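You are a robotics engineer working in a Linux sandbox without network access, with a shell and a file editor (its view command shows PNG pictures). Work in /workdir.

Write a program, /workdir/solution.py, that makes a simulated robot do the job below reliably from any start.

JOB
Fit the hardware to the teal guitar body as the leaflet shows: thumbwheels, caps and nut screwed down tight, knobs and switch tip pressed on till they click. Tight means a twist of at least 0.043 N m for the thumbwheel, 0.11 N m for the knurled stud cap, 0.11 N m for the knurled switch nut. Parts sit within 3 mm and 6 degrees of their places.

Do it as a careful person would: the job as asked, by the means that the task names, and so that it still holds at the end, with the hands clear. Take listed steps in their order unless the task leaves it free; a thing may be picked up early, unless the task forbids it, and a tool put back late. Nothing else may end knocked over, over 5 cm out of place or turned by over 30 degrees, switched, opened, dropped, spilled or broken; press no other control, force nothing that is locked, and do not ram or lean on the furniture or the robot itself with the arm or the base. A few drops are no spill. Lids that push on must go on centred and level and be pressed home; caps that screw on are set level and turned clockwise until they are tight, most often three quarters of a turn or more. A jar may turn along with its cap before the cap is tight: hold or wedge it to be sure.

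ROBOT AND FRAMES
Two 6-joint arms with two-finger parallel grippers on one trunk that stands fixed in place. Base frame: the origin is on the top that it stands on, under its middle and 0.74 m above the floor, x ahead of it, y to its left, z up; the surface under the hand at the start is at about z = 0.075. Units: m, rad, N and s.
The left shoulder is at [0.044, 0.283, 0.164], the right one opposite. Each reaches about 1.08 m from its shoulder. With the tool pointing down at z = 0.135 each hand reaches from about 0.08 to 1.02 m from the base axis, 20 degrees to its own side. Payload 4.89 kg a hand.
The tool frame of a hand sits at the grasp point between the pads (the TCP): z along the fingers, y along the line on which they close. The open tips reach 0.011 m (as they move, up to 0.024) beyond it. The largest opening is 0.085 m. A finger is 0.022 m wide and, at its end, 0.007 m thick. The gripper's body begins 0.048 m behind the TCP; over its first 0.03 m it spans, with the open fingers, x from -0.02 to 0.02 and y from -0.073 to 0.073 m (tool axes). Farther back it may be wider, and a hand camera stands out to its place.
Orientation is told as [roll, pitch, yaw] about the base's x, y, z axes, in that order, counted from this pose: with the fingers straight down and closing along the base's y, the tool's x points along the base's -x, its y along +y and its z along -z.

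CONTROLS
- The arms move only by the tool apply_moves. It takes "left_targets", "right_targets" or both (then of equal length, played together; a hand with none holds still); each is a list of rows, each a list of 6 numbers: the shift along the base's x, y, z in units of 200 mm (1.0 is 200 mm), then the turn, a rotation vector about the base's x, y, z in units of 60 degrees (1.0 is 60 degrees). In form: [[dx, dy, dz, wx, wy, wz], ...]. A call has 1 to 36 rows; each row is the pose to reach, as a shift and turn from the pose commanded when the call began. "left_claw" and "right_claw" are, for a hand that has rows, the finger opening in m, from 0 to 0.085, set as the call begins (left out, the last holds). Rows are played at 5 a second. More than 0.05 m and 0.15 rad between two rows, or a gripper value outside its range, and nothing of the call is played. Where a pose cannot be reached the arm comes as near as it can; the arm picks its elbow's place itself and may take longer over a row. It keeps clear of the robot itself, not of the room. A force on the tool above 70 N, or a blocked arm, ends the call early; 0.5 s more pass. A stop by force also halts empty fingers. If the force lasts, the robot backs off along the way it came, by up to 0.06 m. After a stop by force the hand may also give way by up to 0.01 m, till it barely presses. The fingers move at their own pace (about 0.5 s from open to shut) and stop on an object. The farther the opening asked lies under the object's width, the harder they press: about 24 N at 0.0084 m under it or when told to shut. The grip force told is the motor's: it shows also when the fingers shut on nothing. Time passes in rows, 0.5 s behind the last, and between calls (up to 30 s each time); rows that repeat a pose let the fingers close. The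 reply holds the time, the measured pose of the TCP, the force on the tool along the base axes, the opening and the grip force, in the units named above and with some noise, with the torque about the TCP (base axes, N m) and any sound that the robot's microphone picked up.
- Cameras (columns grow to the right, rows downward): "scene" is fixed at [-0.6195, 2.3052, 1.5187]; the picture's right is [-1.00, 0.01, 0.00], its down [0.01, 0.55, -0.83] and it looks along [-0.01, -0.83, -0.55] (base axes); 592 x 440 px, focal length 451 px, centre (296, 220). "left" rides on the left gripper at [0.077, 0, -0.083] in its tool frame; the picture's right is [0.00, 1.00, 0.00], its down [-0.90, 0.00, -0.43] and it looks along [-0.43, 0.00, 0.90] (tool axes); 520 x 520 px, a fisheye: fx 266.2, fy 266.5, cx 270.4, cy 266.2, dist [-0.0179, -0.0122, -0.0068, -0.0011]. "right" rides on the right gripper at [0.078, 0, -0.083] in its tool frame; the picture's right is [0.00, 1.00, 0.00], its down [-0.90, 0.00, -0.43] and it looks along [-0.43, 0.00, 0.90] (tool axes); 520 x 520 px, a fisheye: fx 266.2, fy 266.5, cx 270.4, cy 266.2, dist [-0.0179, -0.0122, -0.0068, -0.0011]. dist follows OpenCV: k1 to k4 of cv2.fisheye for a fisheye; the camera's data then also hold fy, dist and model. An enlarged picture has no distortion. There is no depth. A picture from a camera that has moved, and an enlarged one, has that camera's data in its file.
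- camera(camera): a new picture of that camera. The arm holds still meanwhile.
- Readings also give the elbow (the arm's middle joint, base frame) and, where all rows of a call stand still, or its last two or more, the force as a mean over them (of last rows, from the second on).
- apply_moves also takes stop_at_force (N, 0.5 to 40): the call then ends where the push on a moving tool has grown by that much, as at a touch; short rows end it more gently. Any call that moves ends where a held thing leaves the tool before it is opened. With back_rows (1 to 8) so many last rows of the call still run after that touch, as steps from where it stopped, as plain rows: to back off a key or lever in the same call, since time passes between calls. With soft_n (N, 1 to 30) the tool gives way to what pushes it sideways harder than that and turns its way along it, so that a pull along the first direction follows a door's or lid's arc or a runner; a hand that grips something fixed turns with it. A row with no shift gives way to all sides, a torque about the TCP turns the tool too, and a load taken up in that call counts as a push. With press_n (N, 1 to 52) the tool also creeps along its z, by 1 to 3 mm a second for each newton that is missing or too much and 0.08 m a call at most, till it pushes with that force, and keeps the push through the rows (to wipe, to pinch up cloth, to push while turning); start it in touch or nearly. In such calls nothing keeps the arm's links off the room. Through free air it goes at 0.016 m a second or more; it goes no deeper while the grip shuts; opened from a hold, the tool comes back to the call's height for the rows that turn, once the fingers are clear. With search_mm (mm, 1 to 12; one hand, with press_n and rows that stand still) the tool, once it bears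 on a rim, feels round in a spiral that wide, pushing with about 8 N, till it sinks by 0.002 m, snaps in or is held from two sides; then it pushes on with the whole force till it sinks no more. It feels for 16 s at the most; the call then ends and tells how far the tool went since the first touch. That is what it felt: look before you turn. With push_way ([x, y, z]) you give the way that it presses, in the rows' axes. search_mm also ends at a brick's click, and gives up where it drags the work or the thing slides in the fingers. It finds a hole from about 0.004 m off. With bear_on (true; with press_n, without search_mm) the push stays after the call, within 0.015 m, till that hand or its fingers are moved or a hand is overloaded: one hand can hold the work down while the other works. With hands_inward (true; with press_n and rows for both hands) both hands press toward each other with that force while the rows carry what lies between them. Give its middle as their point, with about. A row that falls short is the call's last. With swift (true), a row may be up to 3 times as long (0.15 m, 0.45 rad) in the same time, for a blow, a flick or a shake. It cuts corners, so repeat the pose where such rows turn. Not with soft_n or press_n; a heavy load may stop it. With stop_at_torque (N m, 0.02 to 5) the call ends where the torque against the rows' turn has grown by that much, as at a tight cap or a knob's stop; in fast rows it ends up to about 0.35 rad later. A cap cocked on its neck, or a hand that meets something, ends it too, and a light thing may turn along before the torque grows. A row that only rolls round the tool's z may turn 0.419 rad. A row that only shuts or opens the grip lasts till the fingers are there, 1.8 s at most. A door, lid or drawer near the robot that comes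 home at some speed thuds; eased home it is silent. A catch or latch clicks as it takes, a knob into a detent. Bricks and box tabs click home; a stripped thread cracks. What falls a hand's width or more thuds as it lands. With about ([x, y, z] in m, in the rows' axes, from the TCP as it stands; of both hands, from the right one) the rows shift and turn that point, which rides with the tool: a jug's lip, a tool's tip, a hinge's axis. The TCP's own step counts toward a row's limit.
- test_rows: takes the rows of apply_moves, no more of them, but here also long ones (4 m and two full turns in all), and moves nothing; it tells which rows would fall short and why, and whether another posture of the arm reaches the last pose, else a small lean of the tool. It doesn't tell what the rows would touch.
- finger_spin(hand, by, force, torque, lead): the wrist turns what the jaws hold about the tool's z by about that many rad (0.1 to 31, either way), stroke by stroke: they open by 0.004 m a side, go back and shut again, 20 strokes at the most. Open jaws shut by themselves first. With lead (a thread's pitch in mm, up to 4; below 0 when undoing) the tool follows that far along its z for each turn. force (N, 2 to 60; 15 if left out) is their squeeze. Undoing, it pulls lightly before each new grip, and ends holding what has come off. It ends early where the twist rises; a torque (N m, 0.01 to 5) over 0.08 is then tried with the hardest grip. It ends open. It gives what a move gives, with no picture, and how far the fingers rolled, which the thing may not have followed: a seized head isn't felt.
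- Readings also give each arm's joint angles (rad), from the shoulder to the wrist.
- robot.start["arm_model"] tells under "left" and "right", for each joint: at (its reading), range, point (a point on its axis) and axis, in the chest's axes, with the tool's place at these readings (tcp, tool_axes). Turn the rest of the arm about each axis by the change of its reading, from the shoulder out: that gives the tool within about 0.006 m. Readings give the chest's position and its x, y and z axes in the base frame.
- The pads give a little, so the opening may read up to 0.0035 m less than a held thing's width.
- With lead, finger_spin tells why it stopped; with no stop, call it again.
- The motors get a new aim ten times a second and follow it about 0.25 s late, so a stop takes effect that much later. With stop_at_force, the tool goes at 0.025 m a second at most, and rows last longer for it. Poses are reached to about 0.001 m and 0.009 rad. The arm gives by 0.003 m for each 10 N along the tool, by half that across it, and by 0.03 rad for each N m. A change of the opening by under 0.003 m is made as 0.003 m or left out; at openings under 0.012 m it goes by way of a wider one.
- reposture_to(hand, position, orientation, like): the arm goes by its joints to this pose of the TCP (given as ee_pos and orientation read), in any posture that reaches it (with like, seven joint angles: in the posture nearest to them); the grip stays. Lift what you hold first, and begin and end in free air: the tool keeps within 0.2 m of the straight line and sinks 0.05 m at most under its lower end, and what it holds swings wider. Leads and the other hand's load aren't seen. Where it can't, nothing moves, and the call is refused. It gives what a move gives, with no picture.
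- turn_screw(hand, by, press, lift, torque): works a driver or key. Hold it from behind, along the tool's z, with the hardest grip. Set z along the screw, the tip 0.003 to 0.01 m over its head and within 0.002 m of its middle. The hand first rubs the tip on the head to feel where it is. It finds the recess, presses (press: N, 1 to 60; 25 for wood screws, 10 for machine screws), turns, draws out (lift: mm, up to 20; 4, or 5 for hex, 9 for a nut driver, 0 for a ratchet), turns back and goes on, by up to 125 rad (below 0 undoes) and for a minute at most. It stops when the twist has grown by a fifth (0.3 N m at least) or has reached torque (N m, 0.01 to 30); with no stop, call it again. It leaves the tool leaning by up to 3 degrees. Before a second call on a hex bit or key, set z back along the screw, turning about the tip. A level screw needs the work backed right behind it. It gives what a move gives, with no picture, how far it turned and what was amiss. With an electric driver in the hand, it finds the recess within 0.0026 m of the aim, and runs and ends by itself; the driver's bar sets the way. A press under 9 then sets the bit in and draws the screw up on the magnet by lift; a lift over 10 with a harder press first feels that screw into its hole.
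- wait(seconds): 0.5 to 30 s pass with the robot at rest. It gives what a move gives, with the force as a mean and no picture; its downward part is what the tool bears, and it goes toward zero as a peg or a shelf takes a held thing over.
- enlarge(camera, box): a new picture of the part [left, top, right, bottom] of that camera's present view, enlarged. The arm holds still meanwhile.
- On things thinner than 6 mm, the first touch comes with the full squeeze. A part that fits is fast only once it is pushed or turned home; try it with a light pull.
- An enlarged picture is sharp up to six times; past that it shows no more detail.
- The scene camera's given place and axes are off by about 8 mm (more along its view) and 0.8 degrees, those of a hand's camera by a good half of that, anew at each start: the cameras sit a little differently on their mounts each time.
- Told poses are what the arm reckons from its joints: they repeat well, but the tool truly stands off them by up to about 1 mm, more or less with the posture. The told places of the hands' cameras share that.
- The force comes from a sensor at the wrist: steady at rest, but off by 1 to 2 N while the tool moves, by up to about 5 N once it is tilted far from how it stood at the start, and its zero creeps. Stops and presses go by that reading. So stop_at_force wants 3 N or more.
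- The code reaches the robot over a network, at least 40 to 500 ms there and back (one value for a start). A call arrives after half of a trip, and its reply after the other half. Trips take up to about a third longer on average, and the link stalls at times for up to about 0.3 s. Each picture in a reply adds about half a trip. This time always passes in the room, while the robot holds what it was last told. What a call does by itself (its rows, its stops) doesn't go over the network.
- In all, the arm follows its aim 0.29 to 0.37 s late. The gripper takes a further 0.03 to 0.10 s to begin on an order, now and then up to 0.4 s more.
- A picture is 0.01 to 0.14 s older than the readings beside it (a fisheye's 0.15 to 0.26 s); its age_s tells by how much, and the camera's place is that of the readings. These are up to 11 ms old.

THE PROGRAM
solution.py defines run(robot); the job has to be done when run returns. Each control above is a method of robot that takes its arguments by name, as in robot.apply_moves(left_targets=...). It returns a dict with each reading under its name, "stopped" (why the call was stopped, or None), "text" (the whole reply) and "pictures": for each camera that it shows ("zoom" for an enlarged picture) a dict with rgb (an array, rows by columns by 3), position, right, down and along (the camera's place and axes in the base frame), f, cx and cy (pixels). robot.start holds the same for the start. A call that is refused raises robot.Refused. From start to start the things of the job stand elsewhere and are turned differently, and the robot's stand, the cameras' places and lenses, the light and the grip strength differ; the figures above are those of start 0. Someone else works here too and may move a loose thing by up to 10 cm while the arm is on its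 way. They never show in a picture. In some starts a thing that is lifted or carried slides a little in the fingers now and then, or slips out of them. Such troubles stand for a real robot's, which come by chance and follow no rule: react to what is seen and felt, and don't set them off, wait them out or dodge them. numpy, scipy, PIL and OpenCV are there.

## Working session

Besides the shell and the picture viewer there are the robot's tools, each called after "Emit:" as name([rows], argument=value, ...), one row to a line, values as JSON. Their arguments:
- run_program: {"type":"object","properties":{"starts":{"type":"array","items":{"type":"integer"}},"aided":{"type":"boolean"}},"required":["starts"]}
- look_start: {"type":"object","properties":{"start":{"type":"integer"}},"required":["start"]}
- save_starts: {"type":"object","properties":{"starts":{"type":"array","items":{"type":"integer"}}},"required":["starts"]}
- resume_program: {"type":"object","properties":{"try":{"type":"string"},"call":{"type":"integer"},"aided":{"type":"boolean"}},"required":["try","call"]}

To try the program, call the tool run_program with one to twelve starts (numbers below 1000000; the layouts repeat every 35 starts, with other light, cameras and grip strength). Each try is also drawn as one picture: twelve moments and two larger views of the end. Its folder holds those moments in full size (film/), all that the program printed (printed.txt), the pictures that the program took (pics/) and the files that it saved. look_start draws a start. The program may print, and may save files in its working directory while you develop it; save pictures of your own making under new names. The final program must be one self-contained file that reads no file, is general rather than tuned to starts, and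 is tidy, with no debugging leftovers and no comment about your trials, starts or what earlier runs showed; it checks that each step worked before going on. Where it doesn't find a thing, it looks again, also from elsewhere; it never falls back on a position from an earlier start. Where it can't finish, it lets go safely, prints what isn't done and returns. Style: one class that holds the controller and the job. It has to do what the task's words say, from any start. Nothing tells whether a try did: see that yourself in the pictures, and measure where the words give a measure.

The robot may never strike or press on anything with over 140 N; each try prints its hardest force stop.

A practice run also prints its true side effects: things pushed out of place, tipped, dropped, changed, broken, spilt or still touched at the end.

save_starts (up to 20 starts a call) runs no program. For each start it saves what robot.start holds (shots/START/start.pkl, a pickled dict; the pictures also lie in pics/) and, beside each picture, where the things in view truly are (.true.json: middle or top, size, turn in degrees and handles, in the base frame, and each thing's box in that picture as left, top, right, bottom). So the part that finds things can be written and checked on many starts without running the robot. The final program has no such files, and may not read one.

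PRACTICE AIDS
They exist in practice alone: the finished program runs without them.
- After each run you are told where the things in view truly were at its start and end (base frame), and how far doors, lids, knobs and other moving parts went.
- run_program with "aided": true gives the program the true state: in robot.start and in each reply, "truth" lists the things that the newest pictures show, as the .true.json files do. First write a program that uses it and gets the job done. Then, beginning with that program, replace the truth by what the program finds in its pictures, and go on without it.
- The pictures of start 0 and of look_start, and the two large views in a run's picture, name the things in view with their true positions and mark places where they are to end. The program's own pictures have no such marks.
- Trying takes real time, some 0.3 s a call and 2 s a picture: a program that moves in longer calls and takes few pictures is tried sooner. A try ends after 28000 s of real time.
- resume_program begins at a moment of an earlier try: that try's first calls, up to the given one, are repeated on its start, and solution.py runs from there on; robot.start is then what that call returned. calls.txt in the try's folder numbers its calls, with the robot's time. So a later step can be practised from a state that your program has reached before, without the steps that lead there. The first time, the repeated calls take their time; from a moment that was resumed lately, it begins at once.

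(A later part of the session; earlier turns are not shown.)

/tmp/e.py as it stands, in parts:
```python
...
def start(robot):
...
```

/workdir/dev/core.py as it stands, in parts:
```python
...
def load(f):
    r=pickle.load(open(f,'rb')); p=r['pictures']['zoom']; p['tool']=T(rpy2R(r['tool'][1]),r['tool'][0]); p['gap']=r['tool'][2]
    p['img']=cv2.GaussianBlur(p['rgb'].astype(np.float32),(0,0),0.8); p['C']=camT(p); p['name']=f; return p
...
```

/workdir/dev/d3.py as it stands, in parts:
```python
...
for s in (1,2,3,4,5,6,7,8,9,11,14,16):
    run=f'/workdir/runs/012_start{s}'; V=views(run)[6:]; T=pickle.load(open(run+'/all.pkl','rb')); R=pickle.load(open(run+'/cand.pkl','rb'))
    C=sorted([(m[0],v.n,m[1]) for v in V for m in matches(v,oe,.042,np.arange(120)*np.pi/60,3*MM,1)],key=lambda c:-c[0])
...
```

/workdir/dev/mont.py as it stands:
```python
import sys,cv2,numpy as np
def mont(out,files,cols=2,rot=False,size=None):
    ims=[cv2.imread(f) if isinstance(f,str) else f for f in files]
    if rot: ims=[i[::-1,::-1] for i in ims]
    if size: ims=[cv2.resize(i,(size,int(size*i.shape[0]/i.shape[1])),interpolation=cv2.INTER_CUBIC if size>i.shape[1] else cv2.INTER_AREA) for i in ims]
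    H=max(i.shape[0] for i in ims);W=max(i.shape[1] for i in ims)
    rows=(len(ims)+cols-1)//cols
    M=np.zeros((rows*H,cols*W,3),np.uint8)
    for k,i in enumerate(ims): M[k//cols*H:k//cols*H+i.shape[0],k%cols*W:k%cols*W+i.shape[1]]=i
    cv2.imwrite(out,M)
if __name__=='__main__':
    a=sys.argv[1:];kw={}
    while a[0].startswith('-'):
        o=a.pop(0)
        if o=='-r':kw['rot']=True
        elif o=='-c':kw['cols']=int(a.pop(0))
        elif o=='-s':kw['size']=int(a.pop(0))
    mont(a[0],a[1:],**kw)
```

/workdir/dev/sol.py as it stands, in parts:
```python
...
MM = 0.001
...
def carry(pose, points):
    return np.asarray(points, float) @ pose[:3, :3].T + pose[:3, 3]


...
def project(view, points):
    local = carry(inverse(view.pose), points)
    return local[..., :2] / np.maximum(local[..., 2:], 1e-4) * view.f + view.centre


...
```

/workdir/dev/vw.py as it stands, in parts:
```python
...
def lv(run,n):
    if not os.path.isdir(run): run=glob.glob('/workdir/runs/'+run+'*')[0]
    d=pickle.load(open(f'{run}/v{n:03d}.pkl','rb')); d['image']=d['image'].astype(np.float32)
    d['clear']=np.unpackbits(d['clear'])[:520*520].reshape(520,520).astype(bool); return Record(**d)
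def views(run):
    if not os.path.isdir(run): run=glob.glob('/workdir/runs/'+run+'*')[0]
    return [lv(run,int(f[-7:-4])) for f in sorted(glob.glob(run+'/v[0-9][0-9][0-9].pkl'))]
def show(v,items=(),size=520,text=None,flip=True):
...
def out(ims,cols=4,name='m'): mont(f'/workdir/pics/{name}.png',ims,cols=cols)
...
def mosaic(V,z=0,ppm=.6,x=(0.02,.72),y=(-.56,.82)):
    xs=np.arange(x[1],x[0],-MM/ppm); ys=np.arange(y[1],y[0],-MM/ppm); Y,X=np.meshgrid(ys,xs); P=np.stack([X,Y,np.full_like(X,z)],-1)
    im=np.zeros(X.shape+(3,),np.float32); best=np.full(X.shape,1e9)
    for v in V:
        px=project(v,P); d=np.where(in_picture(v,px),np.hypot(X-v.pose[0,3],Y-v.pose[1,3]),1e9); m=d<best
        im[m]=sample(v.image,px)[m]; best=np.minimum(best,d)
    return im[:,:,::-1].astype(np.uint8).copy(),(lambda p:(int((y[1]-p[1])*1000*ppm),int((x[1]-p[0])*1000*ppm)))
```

```bash
cd /workdir
cat dev/vw.py; cat dev/elib.py; cat dev/e5.py | tail -30; ls runs/013_start0/pics | tail
```

```text
import sys,glob,pickle,os; sys.path.insert(0,'/workdir/dev')
from sol import *
from mont import mont
np.set_printoptions(precision=2,suppress=True,linewidth=200)
def last(k=1): return sorted(glob.glob('/workdir/runs/*'))[-k]
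def lv(run,n):
    if not os.path.isdir(run): run=glob.glob('/workdir/runs/'+run+'*')[0]
    d=pickle.load(open(f'{run}/v{n:03d}.pkl','rb')); d['image']=d['image'].astype(np.float32)
    d['clear']=np.unpackbits(d['clear'])[:520*520].reshape(520,520).astype(bool); return Record(**d)
def views(run):
    if not os.path.isdir(run): run=glob.glob('/workdir/runs/'+run+'*')[0]
    return [lv(run,int(f[-7:-4])) for f in sorted(glob.glob(run+'/v[0-9][0-9][0-9].pkl'))]
def show(v,items=(),size=520,text=None,flip=True):
    k=size/520; im=cv2.resize(v.image[:,:,::-1].astype(np.uint8),(size,size),interpolation=cv2.INTER_CUBIC if k>1 else cv2.INTER_AREA)
    for it in items:
        pose,model=it[:2]; col=it[2] if len(it)>2 else (0,0,255)
        e=model(carry(inverse(pose),v.pose[:3,3])) if callable(model) else model
        for u in project(v,carry(pose,e[:,:3])):
            if np.abs(u).max()<2000: cv2.circle(im,tuple(int(round(((a+.5)*k-.5)*16)) for a in u),18,col,-1,cv2.LINE_AA,4)
    im=(im[::-1,::-1] if flip else im).copy()
    cv2.putText(im,text if text is not None else f'{getattr(v,"n","")} {getattr(v,"tag","")}',(4,16),0,0.5,(0,255,255),1,cv2.LINE_AA)
    return im
def out(ims,cols=4,name='m'): mont(f'/workdir/pics/{name}.png',ims,cols=cols)
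def ortho(v,pose,z,half,ppm=8,grid=5):
    n=int(2*half*ppm); a=(np.arange(n)-(n-1)/2)/ppm
    X,Y=np.meshgrid(a,-a); P=np.stack([X,Y,np.full_like(X,z)],-1)*MM
    im=sample(v.image,project(v,carry(pose,P)))[:,:,::-1].astype(np.uint8).copy()
    if grid:
        for g in np.arange(-(half//grid)*grid,half+1,grid):
            for h in np.arange(-(half//grid)*grid,half+1,grid):
                cv2.circle(im,(int(round(g*ppm+(n-1)/2)),int(round(h*ppm+(n-1)/2))),2 if g==0 or h==0 else 1,(0,0,255),-1)
    return im
def mosaic(V,z=0,ppm=.6,x=(0.02,.72),y=(-.56,.82)):
    xs=np.arange(x[1],x[0],-MM/ppm); ys=np.arange(y[1],y[0],-MM/ppm); Y,X=np.meshgrid(ys,xs); P=np.stack([X,Y,np.full_like(X,z)],-1)
    im=np.zeros(X.shape+(3,),np.float32); best=np.full(X.shape,1e9)
    for v in V:
        px=project(v,P); d=np.where(in_picture(v,px),np.hypot(X-v.pose[0,3],Y-v.pose[1,3]),1e9); m=d<best
        im[m]=sample(v.image,px)[m]; best=np.minimum(best,d)
    return im[:,:,::-1].astype(np.uint8).copy(),(lambda p:(int((y[1]-p[1])*1000*ppm),int((x[1]-p[0])*1000*ppm)))
def fit(g,h,model,pose,slack,pts,margin,reaches=(16,10,6,4,3,2.5)):
    v=g.look(h,carry(pose,np.array(pts)*MM),margin)
    P,q=refine([v],model,pose,slack,reaches); log('  fit',v.n,g.tag,ps(P),'q%.2f'%q); return P
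def lower(g,h,p,yaw,force,step,tilt=0.0):
    poses=g.rows(h,[(p,yaw,tilt)],step); g.play(h,(poses+poses[-1:]*2)[:36],stop_at_force=force); g.say(h,'lower')
def grab(g,h,name,pose,yaw,grip=None):
    k=PARTS[name]; g.tag=name; p=pose[:3,3]
    g.move(h,[*g.aim[h][:2,3],0.16]); g.move(h,[p[0],p[1],0.16],yaw,claw=k.width+16*MM); g.move(h,[p[0],p[1],p[2]+k.height+0.055],yaw)
    pose=fit(g,h,k.edges,pose,[3*MM,3*MM,.3*MM,1e-3,1e-3,1e-4 if k.round else .05],[(0,y,k.height*1000) for y in(-k.length*500,k.length*500)],k.width*.8)
    p=pose[:3,3]+UP*((k.grip if grip is None else grip)+tip_reach(k.width))
    if not k.round: yaw=yaw+wrap(heading(pose)+np.pi/2-yaw,np.pi)
    g.move(h,p+UP*(k.height+4*MM),yaw); lower(g,h,p,yaw,5,3*MM)
    g.move(h,claw=0); g.say(h,'shut'); held=inverse(g.tool(h))@pose
    g.move(h,p+UP*.02,step=.006); g.move(h,[p[0],p[1],.16]); g.say(h,'up'); log('  held',ps(held))
    return held
def inhand(g,h,name,held):
    k=PARTS[name]; g.tag='held '+name
    P=fit(g,h,k.edges,g.tool(h)@held,[1*MM,1*MM,.5*MM,.02,.02,1e-4 if k.round else .02],[(0,y,k.height*1000) for y in(-k.length*500,k.length*500)],k.width*.7)
    held=inverse(g.tool(h))@P; log('  held',ps(held)); return held
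def site(g,h,body,spots,edges,yaw,back,up):
    c=carry(body,np.r_[np.mean(spots,0),0]*MM); g.tag='site'
    p=c-tool_axes(yaw)[:,0]*back; g.move(h,[p[0],p[1],.16],yaw); g.move(h,[p[0],p[1],c[2]+up],yaw)
    o=np.mean(spots,0); S=body@flat(*(o*MM),0)
    return fit(g,h,lambda eye:np.vstack([edges(*(np.array(s)-o),eye) for s in spots]),S,[1.5*MM,1.5*MM,.4*MM,1e-3,1e-3,.003],[(*(np.array(s)-o),z) for s in spots for z in(0,20)],.014 if edges!=cavity_edges else .045)
def start(robot):
    g=Dev(robot)
    for h in HANDS:
        g.move(h,[*g.place(h)[:2],.2],claw=.085); log(h,g.calibrate(h))
    g.move('right',[0.45,-0.45,0.3],0); g.move('left',[0.48,0.07,0.17],0); g.tag='body'
    body=flat(.45,.051+.0155,.042,-np.pi/2)
    v=g.look('left',carry(body,np.array([(-120,0,0),(110,0,0)])*MM),.01)
    body,q=refine([v],body_edges,body,[3*MM,3*MM,.5*MM,.003,.003,.02],(10,6,4,3,2)); log('body',ps(body),q)
    g.move('left',[0.45,0.48,0.3],0)
    return g,body

def twist(g,h,n=8,step=.02):
    g.move(h,claw=0); g.say(h,'tw0'); y0=g.angles(h)[0]
    for j in range(1,n+1):
        g.move(h,yaw=y0-step*j); log('   tw %.3f'%(y0-g.angles(h)[0]),g.state[h+'_ft_torque'],[l for l in g.state['text'].split('\n') if 'sound' in l or 'crack' in l])
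def put(g,h,name,body,spots,edges,top,final,back=.03,force=4,step=1.0*MM):
    k=PARTS[name]
    S=site(g,h,body,spots,edges,0,back,.09); held=g.held=inhand(g,h,name,g.held)
    yaw=0.0 if k.round else wrap(heading(S)-heading(frame(axes=tool_axes(0))@held),np.pi)
    p=S[:3,3]-tool_axes(yaw)@held[:3,3]
    g.move(h,p+UP*(top+4)*MM,yaw); g.say(h,'over'); log('  goal',mm(p),yaw)
    lower(g,h,p+UP*(final-2)*MM,yaw,force,step); log('  foot',mm((g.tool(h)@held)[:3,3]-S[:3,3]))
    g.tag='on'; g.look(h,S[:3,3]+UP*.01,max(.025,k.length*.7)); return S
def leave(g,h,name,S):
    k=PARTS[name]; g.move(h,claw=k.width+8*MM); g.say(h,'open'); g.move(h,g.place(h)+UP*.05,step=.01); g.tag='left'; g.look(h,S[:3,3]+UP*.01,max(.025,k.length*.6))
def park(g,h): g.move(h,[*g.place(h)[:2],.2]); g.move(h,[.45,.48*SIDE[h],.3],0)
def spin(g,h,by,torque,lead):
    g.state=g.robot.finger_spin(hand=h,by=by,torque=torque,lead=lead); g.aim[h]=g.tool(h); g.say(h,'spin'); return 'twist' in g.state['text']
r=np.radians
def run(robot):
    g,body=start(robot); h='right'
    for tilt,gap in ((0,0),(0,.034),(.3,0),(.6,0),(.96,0),(1.1,0),(-.3,0),(-.6,0)):
        yaw=0 if tilt<=0 else 0
        R=tool_axes(1.57 if tilt else 0,tilt); p=np.array([.33,-.36,0]) if 0 else np.array([.29,-.17,0])
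        yaw=-1.2 if tilt>0 else 1.57 if tilt<0 else 0; R=tool_axes(yaw,tilt)
        tcp=p-R[:,2]*tip_reach(gap)
        g.move(h,[*g.place(h)[:2],.14],tilt=g.angles(h)[1]); g.move(h,tcp+UP*.12,yaw,tilt,claw=gap); g.move(h,tcp+UP*.018,yaw,tilt)
        lower(g,h,tcp-UP*.004,yaw,4,1*MM,tilt); log('TILT',tilt,gap,'tip centre height',mm(carry(g.tool(h),[0,0,tip_reach(gap)])))
    g.move(h,[*g.place(h)[:2],.14],tilt=g.angles(h)[1])
    for u,v in ((47,0),(0,0),(94,0)):
        c=carry(body,np.array([u,v,0])*MM); g.move(h,[c[0],c[1],.12],0,claw=0); g.move(h,c+UP*.028,0); lower(g,h,c+UP*.002,0,4,1*MM); log('CAV',u,mm(g.place(h)-c)[2]-24.3); g.move(h,c+UP*.06,0)
    g.move(h,[.42,-.10,.2],0,claw=.03)
    g.move('left',[.42,.16,.25],0); g.move('left',[.42,.12,.22],0); g.tag='grip'
    for yaw in (0,1.57):
        g.move(h,[.42,-.10,.14],yaw); pickle.dump(g.tool(h),open('tool%d.pkl'%yaw,'wb')); g.look('left',carry(g.tool(h),[(0,0,.02),(0,0,-.12),(.09,0,-.09)]),.05)
010_zoom.json
010_zoom.png
011_zoom.json
011_zoom.png
015_zoom.json
015_zoom.png
086_zoom.json
086_zoom.png
089_zoom.json
089_zoom.png
```

View /workdir/start0/pics/000_scene.png

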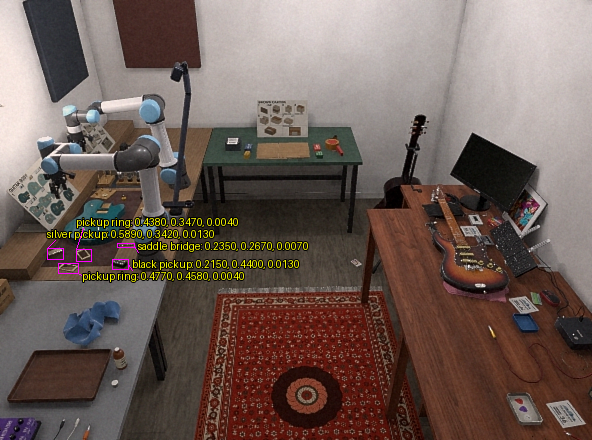

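```bash
cd /workdir; cat > dev/g1.py <<'E'
from vw import *
ims=[]
for n,t in ((8,0),(9,1)):
    v=lv('013',n); T=pickle.load(open(f'/workdir/runs/013_start0/tool{t}.pkl','rb'))
    im=show(v,size=780,flip=False)
    k=780/520
    for z in range(-220,30,20):
      for a in range(-80,141,20):
        p=(a,0,z) if t==0 else (0,a,z)
        u=project(v,carry(T,np.array(p)*MM))*k
        if np.abs(u).max()<2000:
            cv2.circle(im,(int(u[0]),int(u[1])),2,(0,0,255),-1)
            if a==0 or z==-100: cv2.putText(im,str(z if a==0 else a),(int(u[0])+3,int(u[1])),0,.4,(0,255,255),1)
    ims.append(im); print(v.pose[:3,3],T[:3,3])
out(ims,2)
E
cd dev; python3 g1.py
```

```text
[0.34 0.12 0.3 ] [ 0.42 -0.1   0.14]
[0.34 0.12 0.3 ] [ 0.42 -0.1   0.14]
```

View /workdir/pics/m.png

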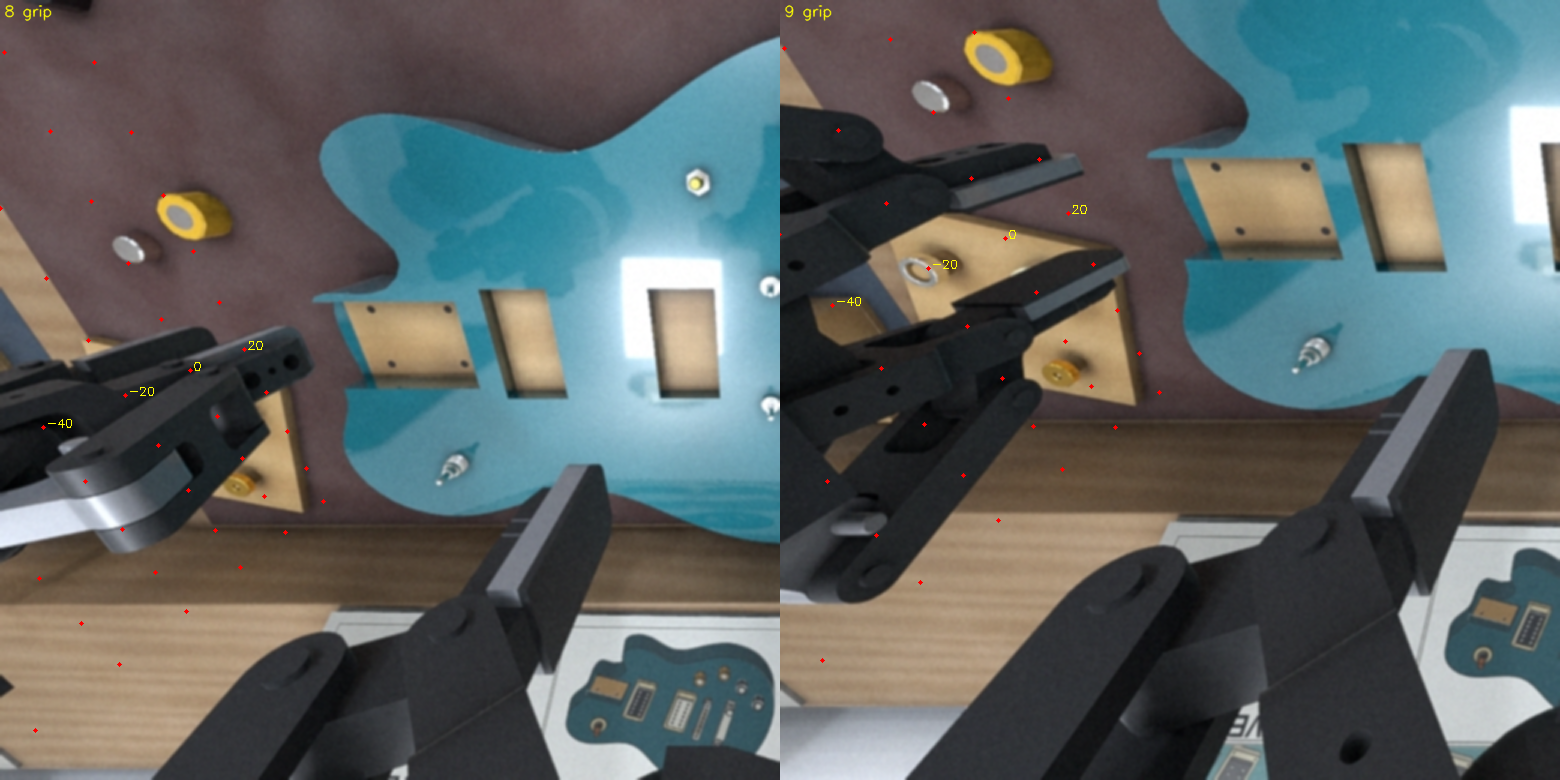

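```bash
cd /workdir; ls runs/013_start0/film; python3 -c "
from PIL import Image
import glob
for f in sorted(glob.glob('runs/013_start0/film/*'))[-3:]: print(f, Image.open(f).size)"; python3 - <<'E'
import pickle
s=pickle.load(open('/workdir/shots/0/start.pkl','rb'))
import pprint; pprint.pprint(s['arm_model']['right'],width=200)
E
```

```text
00_0s.png
01_13s.png
02_24s.png
03_34s.png
04_46s.png
05_60s.png
06_79s.png
07_92s.png
08_106s.png
09_119s.png
10_136s.png
11_144s.png
runs/013_start0/film/09_119s.png (640, 400)
runs/013_start0/film/10_136s.png (640, 400)
runs/013_start0/film/11_144s.png (640, 400)
{'at': [-0.04294, 0.1302, 0.0, 1.5776, 1.70833, 1.56923, -0.04171],
 'axis': [[0.0, 0.0, 1.0], [0.0429, 0.9991, 0.0], [0.0, 0.0, 0.0], [0.0429, 0.9991, 0.0], [-0.0429, -0.9991, 0.0], [-0.9991, 0.0429, -0.0004], [0.0005, 0.0015, -1.0]],
 'point': [[0.06, -0.42, 0.0], [0.0659, -0.2821, 0.0], [0.0659, -0.2821, 0.0], [0.1154, -0.4154, 0.4214], [0.5034, -0.432, 0.3679], [0.5088, -0.3051, 0.3679], [0.6088, -0.3093, 0.2679]],
 'range': [[-2.96706, 2.96706], [-1.65806, 1.95477], [0.0, 0.0], [0.03491, 2.86234], [-1.15192, 4.76475], [-2.96706, 2.96706], [-3.05433, 3.05433]],
 'slides': [False, False, False, False, False, False, False],
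 'tcp': [0.6089, -0.3091, 0.1259],
 'tool_axes': [[-1.0, 0.0011, -0.0005], [0.0011, 1.0, 0.0015], [0.0005, 0.0015, -1.0]]}
```

View /workdir/runs/013_start0/film.png

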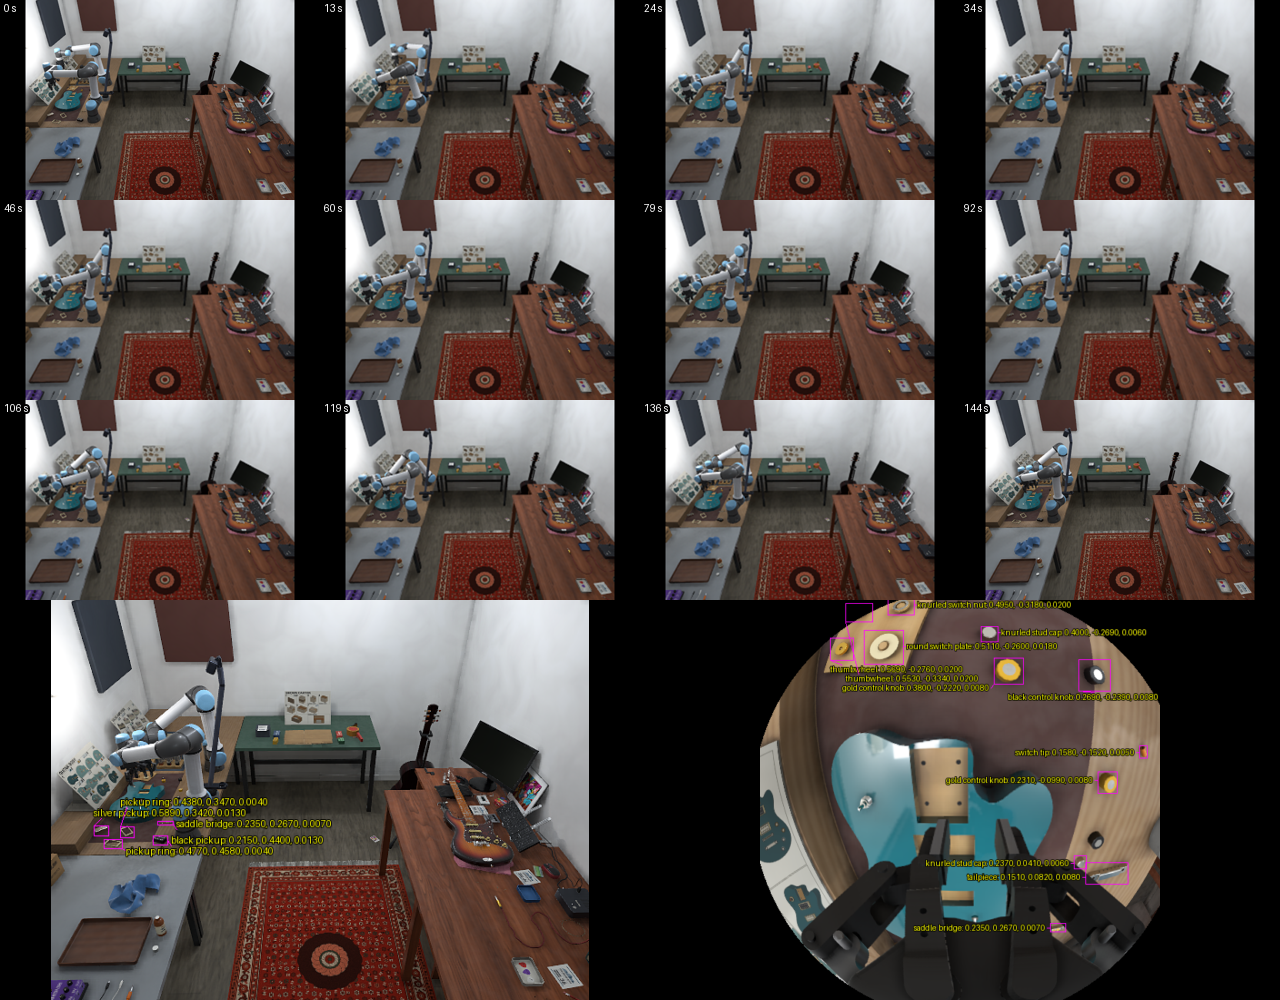

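```bash
cd /workdir/dev; cat d3.py; cat > g2.py <<'E'
from vw import *
ims=[]
for s in (1,2,3,4,5,6):
    V=views(f'/workdir/runs/012_start{s}')[6:]
    im,f=mosaic(V,ppm=.55); cv2.putText(im,str(s),(4,16),0,.6,(0,255,255),2); ims.append(im)
out(ims,2)
E
python3 g2.py
```

```text
from vw import *
OUT=[(-199,-15),(-185,60),(-150,110),(-110,141),(-60,154),(-10,140),(30,118),(72,106),(120,116),(165,128),(205,118),(229,82),(222,52),(212,27),(128,27),(128,-28),(205,-29),(165,-35),(152,-52),(165,-72),(175,-95),(160,-115),(130,-121),(90,-111),(50,-104),(10,-118),(-30,-143),(-80,-154),(-130,-140),(-170,-100),(-192,-55)]
oe=np.vstack([polygon(OUT,-2,5)]+[cavity_edges(*c,None) for c in CAVITIES])
ims=[]
for s in (1,2,3,4,5,6,7,8,9,11,14,16):
    run=f'/workdir/runs/012_start{s}'; V=views(run)[6:]; T=pickle.load(open(run+'/all.pkl','rb')); R=pickle.load(open(run+'/cand.pkl','rb'))
    C=sorted([(m[0],v.n,m[1]) for v in V for m in matches(v,oe,.042,np.arange(120)*np.pi/60,3*MM,1)],key=lambda c:-c[0])
    body,q=refine([v for v in V if s!=16 or v.hand=='left'],body_edges,C[0][2],[4*MM,4*MM,.5*MM,.003,.003,.03],(8,6,4,3,2))
    prof=0
    for v in V:
        for z in (0,.075):
            im,sh=top_view(v,z,(.3,-.5),(.9,.7),MM); prof=prof+(edge_field(im,5).real*cv2.erode(sh.astype(np.uint8),np.ones((3,3)))).sum(0)
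    prof=cv2.GaussianBlur(prof[None],(0,0),1.5)[0]; xs=.3+np.arange(len(prof))*MM; prof[xs<body[0,3]+.14]=0; i=prof.argmax(); p2=prof.copy(); p2[i-8:i+8]=0
    o='%d %s body %s %.1f q%.2f shelf %.3f (%.0f/%.0f) '%(s,['%.2f'%c[0] for c in C[:4]],(body[:3,3]*1000).round(1),np.degrees(heading(body)),q,xs[i]-body[0,3],prof[i],p2.max())
    im,pix=mosaic(V,ppm=.25); im=im.astype(float); blue=(im[...,0]>1.1*im[...,2]); x0=pix((xs[i],0))[1]; x1=pix((body[0,3]-.15,0))[1]; c0=pix((0,body[1,3]-.3))[0]; fr=blue[x0:x1,c0:].mean(0); j=np.argmax(fr>.5)
    print(o,'kit',-.3-j*.004,fr[j-2:j+4].round(1))
    o=''
    for t in T:
        n=t['name']
        if 'knob' in n or ('pickup' in n and 'ring' not in n):
            k='gold knob' if 'knob' in n else 'silver pickup'
            for sc,pose,vn in R[k]:
                if apart(pose[:2,3],t['centre'])<.004 and sc>.5:
                    v=V[vn-7]
                    if 'knob' in n: a=colour(v,pose,arc(0,0,16,9.5,24)[:,:3]/MM); o+=' %s%s'%(n[0],a.astype(int).tolist())
                    else:
                        a=colour(v,pose,[(x,y,25.3) for x in(-9,9) for y in range(-25,26,10)]); b=colour(v,pose,[(x,y,25) for x in(0,) for y in range(-25,26,5)]); o+=' P%s%s%s'%(n[0],a.astype(int).tolist(),b.astype(int).tolist())
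        if n=='switch tip':
            for v in V:
                px=project(v,np.array([t['centre']]))
                if in_picture(v,px)[0]: o+=' T%s'%colour(v,frame(t['centre']),[(0,0,3),(2,0,3),(0,2,3),(-2,0,3),(0,-2,3)]).astype(int).tolist()
    print('   ',o.replace(', ',','))
    if s in(1,5): 
        for v in V[:1]+V[8:10]: ims.append(show(v,[(body,oe),(body,body_edges,(0,255,255))],size=600))
out(ims,3)
```

View /workdir/pics/m.png

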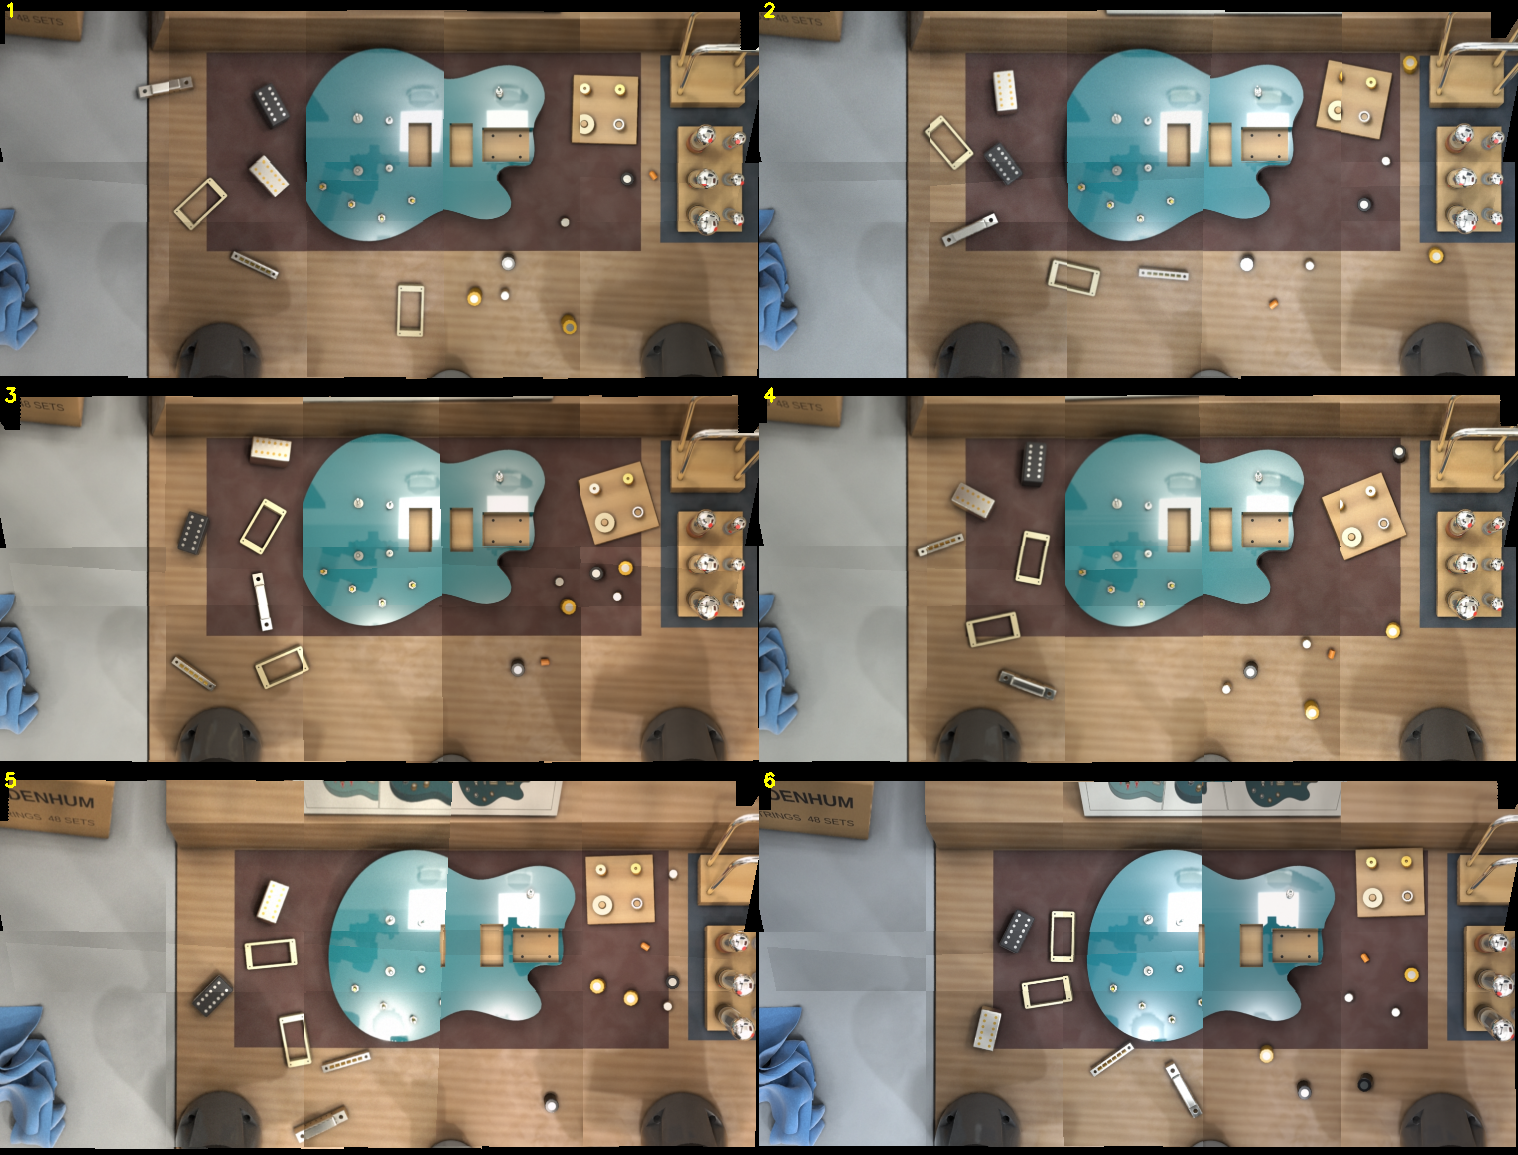

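```bash
cd /workdir/dev; sed -i 's/(1,2,3,4,5,6)/(7,8,9,11,14,16)/' g2.py; python3 g2.py; python3 - <<'E'
import json,glob,numpy as np
for s in range(20):
    T={}
    for f in glob.glob(f'/workdir/shots/{s}/pics/*.true.json'):
        d=json.load(open(f))
        for t in (d if isinstance(d,list) else d.get('things',[])):
            T[(t['name'],tuple(np.round(t.get('centre',t.get('top',[0,0,0]))[:2],2)))]=t
    print(s,' '.join('%s(%.2f,%.2f)'%(''.join(w[0] for w in k[0].split()),*k[1]) for k in sorted(T)))
E
```

```text
0 bck(0.27,-0.24) bp(0.22,0.44) gck(0.23,-0.10) gck(0.38,-0.22) ksc(0.24,0.04) ksc(0.40,-0.27) ksn(0.50,-0.32) pr(0.44,0.35) pr(0.48,0.46) rsp(0.51,-0.26) sb(0.24,0.27) sp(0.59,0.34) st(0.16,-0.15) t(0.15,0.08) t(0.55,-0.33) t(0.57,-0.28)
1 bck(0.25,-0.10) bp(0.52,0.33) gck(0.14,-0.21) gck(0.19,-0.04) ksc(0.19,-0.10) ksc(0.32,-0.20) ksn(0.49,-0.31) pr(0.16,0.08) pr(0.35,0.46) rsp(0.49,-0.25) sb(0.24,0.36) sp(0.40,0.34) st(0.40,-0.37) t(0.56,0.52) t(0.55,-0.31) t(0.55,-0.25)
2 bck(0.25,-0.07) bp(0.42,0.38) gck(0.26,-0.41) gck(0.60,-0.36) ksc(0.24,-0.18) ksc(0.43,-0.32) ksn(0.50,-0.28) pr(0.22,0.25) pr(0.46,0.48) rsp(0.51,-0.23) sb(0.23,0.09) sp(0.55,0.37) st(0.17,-0.12) t(0.31,0.44) t(0.56,-0.30) t(0.57,-0.24)
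3 bck(0.38,-0.27) bp(0.45,0.46) gck(0.32,-0.21) gck(0.39,-0.32) ksc(0.34,-0.30) ksc(0.36,-0.19) ksn(0.48,-0.34) pr(0.21,0.31) pr(0.46,0.34) rsp(0.47,-0.28) sb(0.20,0.47) sp(0.59,0.33) st(0.22,-0.17) t(0.33,0.34) t(0.52,-0.26) t(0.54,-0.32)
4 bck(0.59,-0.34) bp(0.57,0.32) gck(0.14,-0.18) gck(0.28,-0.33) ksc(0.17,-0.03) ksc(0.25,-0.17) ksn(0.46,-0.32) pr(0.28,0.40) pr(0.41,0.32) rsp(0.44,-0.26) sb(0.43,0.49) sp(0.50,0.43) st(0.23,-0.22) t(0.18,0.33) t(0.50,-0.24) t(0.52,-0.29)
5 bck(0.12,-0.18) bp(0.31,0.43) gck(0.31,-0.33) gck(0.33,-0.27) ksc(0.29,-0.39) ksc(0.53,-0.40) ksn(0.47,-0.34) pr(0.23,0.28) pr(0.38,0.33) rsp(0.47,-0.28) sb(0.19,0.19) sp(0.48,0.33) st(0.40,-0.35) t(0.08,0.24) t(0.53,-0.34) t(0.53,-0.28)
6 bck(0.15,-0.17) bp(0.42,0.35) gck(0.21,-0.10) gck(0.35,-0.36) ksc(0.28,-0.34) ksc(0.31,-0.25) ksn(0.49,-0.36) pr(0.32,0.30) pr(0.42,0.27) rsp(0.48,-0.30) sb(0.20,0.18) sp(0.26,0.40) st(0.38,-0.28) t(0.14,0.05) t(0.54,-0.30) t(0.55,-0.36)
7 bck(0.24,-0.08) bp(0.38,0.47) gck(0.32,-0.33) gck(0.38,-0.36) ksc(0.20,-0.02) ksc(0.34,-0.21) ksn(0.51,-0.30) pr(0.36,0.33) pr(0.47,0.33) rsp(0.51,-0.24) sb(0.53,0.45) sp(0.56,0.34) st(0.43,-0.22) t(0.17,0.39) t(0.57,-0.30) t(0.57,-0.24)
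8 bck(0.28,-0.36) bck(0.32,-0.25) bp(0.40,0.28) gck(0.19,-0.13) gck(0.25,-0.31) ksc(0.26,-0.42) ksc(0.44,-0.42) ksn(0.47,-0.36) pr(0.33,0.42) pr(0.45,0.44) rsp(0.48,-0.30) sb(0.29,0.30) sp(0.50,0.34) st(0.37,-0.32) t(0.53,-0.37) t(0.54,-0.31)
9 bck(0.17,-0.13) bck(0.26,-0.35) bp(0.36,0.48) gr(0.54,-0.46) gr(0.59,-0.46) ksc(0.38,-0.27) ksn(0.51,-0.34) pb(0.54,-0.31) pr(0.23,0.32) pr(0.38,0.37) rsp(0.50,-0.28) sb(0.41,0.30) sp(0.57,0.35) st(0.43,-0.19) t(0.56,-0.27) t(0.57,-0.33)
10 bck(0.29,-0.27) bck(0.40,-0.29) gck(0.10,-0.11) gck(0.16,-0.14) ksc(0.21,-0.06) ksc(0.24,-0.30) ksn(0.48,-0.38) pr(0.17,0.06) pr(0.31,0.28) rsp(0.48,-0.32) sb(0.16,0.33) sp(0.53,0.34) st(0.19,-0.26) t(0.46,0.44) t(0.54,-0.38) t(0.54,-0.32)
11 bck(0.12,-0.12) bp(0.49,0.36) gck(0.27,-0.19) gck(0.31,-0.24) ksc(0.12,0.09) ksc(0.14,-0.27) ksn(0.48,-0.22) pr(0.36,0.42) pr(0.37,0.54) rsp(0.48,-0.16) sb(0.21,0.41) sp(0.47,0.50) st(0.40,-0.15) t(0.27,0.53) t(0.54,-0.22) t(0.54,-0.16)
12 bck(0.19,-0.26) bp(0.23,0.27) gck(0.15,-0.13) gck(0.26,-0.20) ksc(0.19,-0.05) ksc(0.40,-0.26) ksn(0.51,-0.29) pr(0.27,0.46) pr(0.44,0.35) rsp(0.52,-0.23) sb(0.49,0.47) sp(0.57,0.33) st(0.21,0.11) t(0.56,0.49) t(0.57,-0.29) t(0.58,-0.23)
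13 bck(0.14,-0.14) bck(0.17,-0.26) bp(0.44,0.29) gck(0.18,-0.34) gck(0.23,-0.31) ksc(0.38,-0.39) ksn(0.34,-0.33) pr(0.13,0.08) pr(0.31,0.40) rsp(0.35,-0.27) sb(0.29,0.26) sp(0.42,0.42) st(0.46,-0.27) t(0.21,0.37) t(0.40,-0.33) t(0.41,-0.27)
14 bck(0.22,-0.36) bp(0.48,0.31) gck(0.17,-0.20) gck(0.40,-0.29) ksc(0.17,-0.10) ksc(0.59,-0.36) ksn(0.53,-0.29) pr(0.46,0.50) pr(0.52,0.39) rsp(0.52,-0.23) sb(0.22,0.33) sp(0.57,0.48) st(0.37,-0.24) t(0.30,0.46) t(0.58,-0.22) t(0.59,-0.28)
15 bck(0.18,-0.23) bp(0.48,0.44) gck(0.31,-0.26) gck(0.32,-0.17) gbl(0.62,0.15) ksc(0.24,-0.25) ksn(0.40,-0.24) pr(0.27,0.39) pr(0.36,0.49) rsp(0.41,-0.18) sb(0.13,0.27) sp(0.47,0.55) st(0.17,-0.05) t(0.18,0.52) t(0.46,-0.26) t(0.47,-0.20)
16 bck(0.47,-0.17) bp(0.24,0.66) gck(0.40,0.00) gck(0.58,-0.16) ksc(0.17,0.05) ksc(0.40,-0.09) ksn(0.52,-0.08) pr(0.18,0.49) pr(0.45,0.70) rsp(0.52,-0.02) sb(0.20,0.36) sp(0.55,0.58) st(0.39,-0.04) t(0.40,0.56) t(0.58,-0.08) t(0.58,-0.02)
17 bck(0.38,-0.28) bp(0.55,0.39) gck(0.20,-0.34) gck(0.38,-0.23) ksc(0.15,-0.08) ksc(0.28,-0.27) ksn(0.52,-0.30) pr(0.22,0.17) pr(0.42,0.41) rsp(0.50,-0.25) sb(0.27,0.32) sp(0.54,0.48) st(0.25,0.09) t(0.21,0.47) t(0.56,-0.23) t(0.58,-0.28)
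18 bp(0.59,0.41) gck(0.38,-0.26) gck(0.40,-0.36) gbl(0.74,0.07) ksc(0.44,-0.19) ksn(0.54,-0.31) pb(0.57,-0.28) pr(0.33,0.43) pr(0.47,0.47) rsp(0.54,-0.25) sb(0.46,0.35) sp(0.24,0.21) st(0.43,-0.22) t(0.22,0.31) t(0.60,-0.31) t(0.60,-0.25)
19 bck(0.25,0.01) bp(0.55,0.37) gck(0.18,-0.06) gck(0.38,-0.32) ksc(0.24,-0.22) ksc(0.36,-0.25) ksn(0.52,-0.31) pr(0.20,0.41) pr(0.55,0.49) rsp(0.53,-0.25) sb(0.19,0.29) sp(0.41,0.33) st(0.43,-0.23) t(0.23,0.13) t(0.58,-0.32) t(0.59,-0.26)
```

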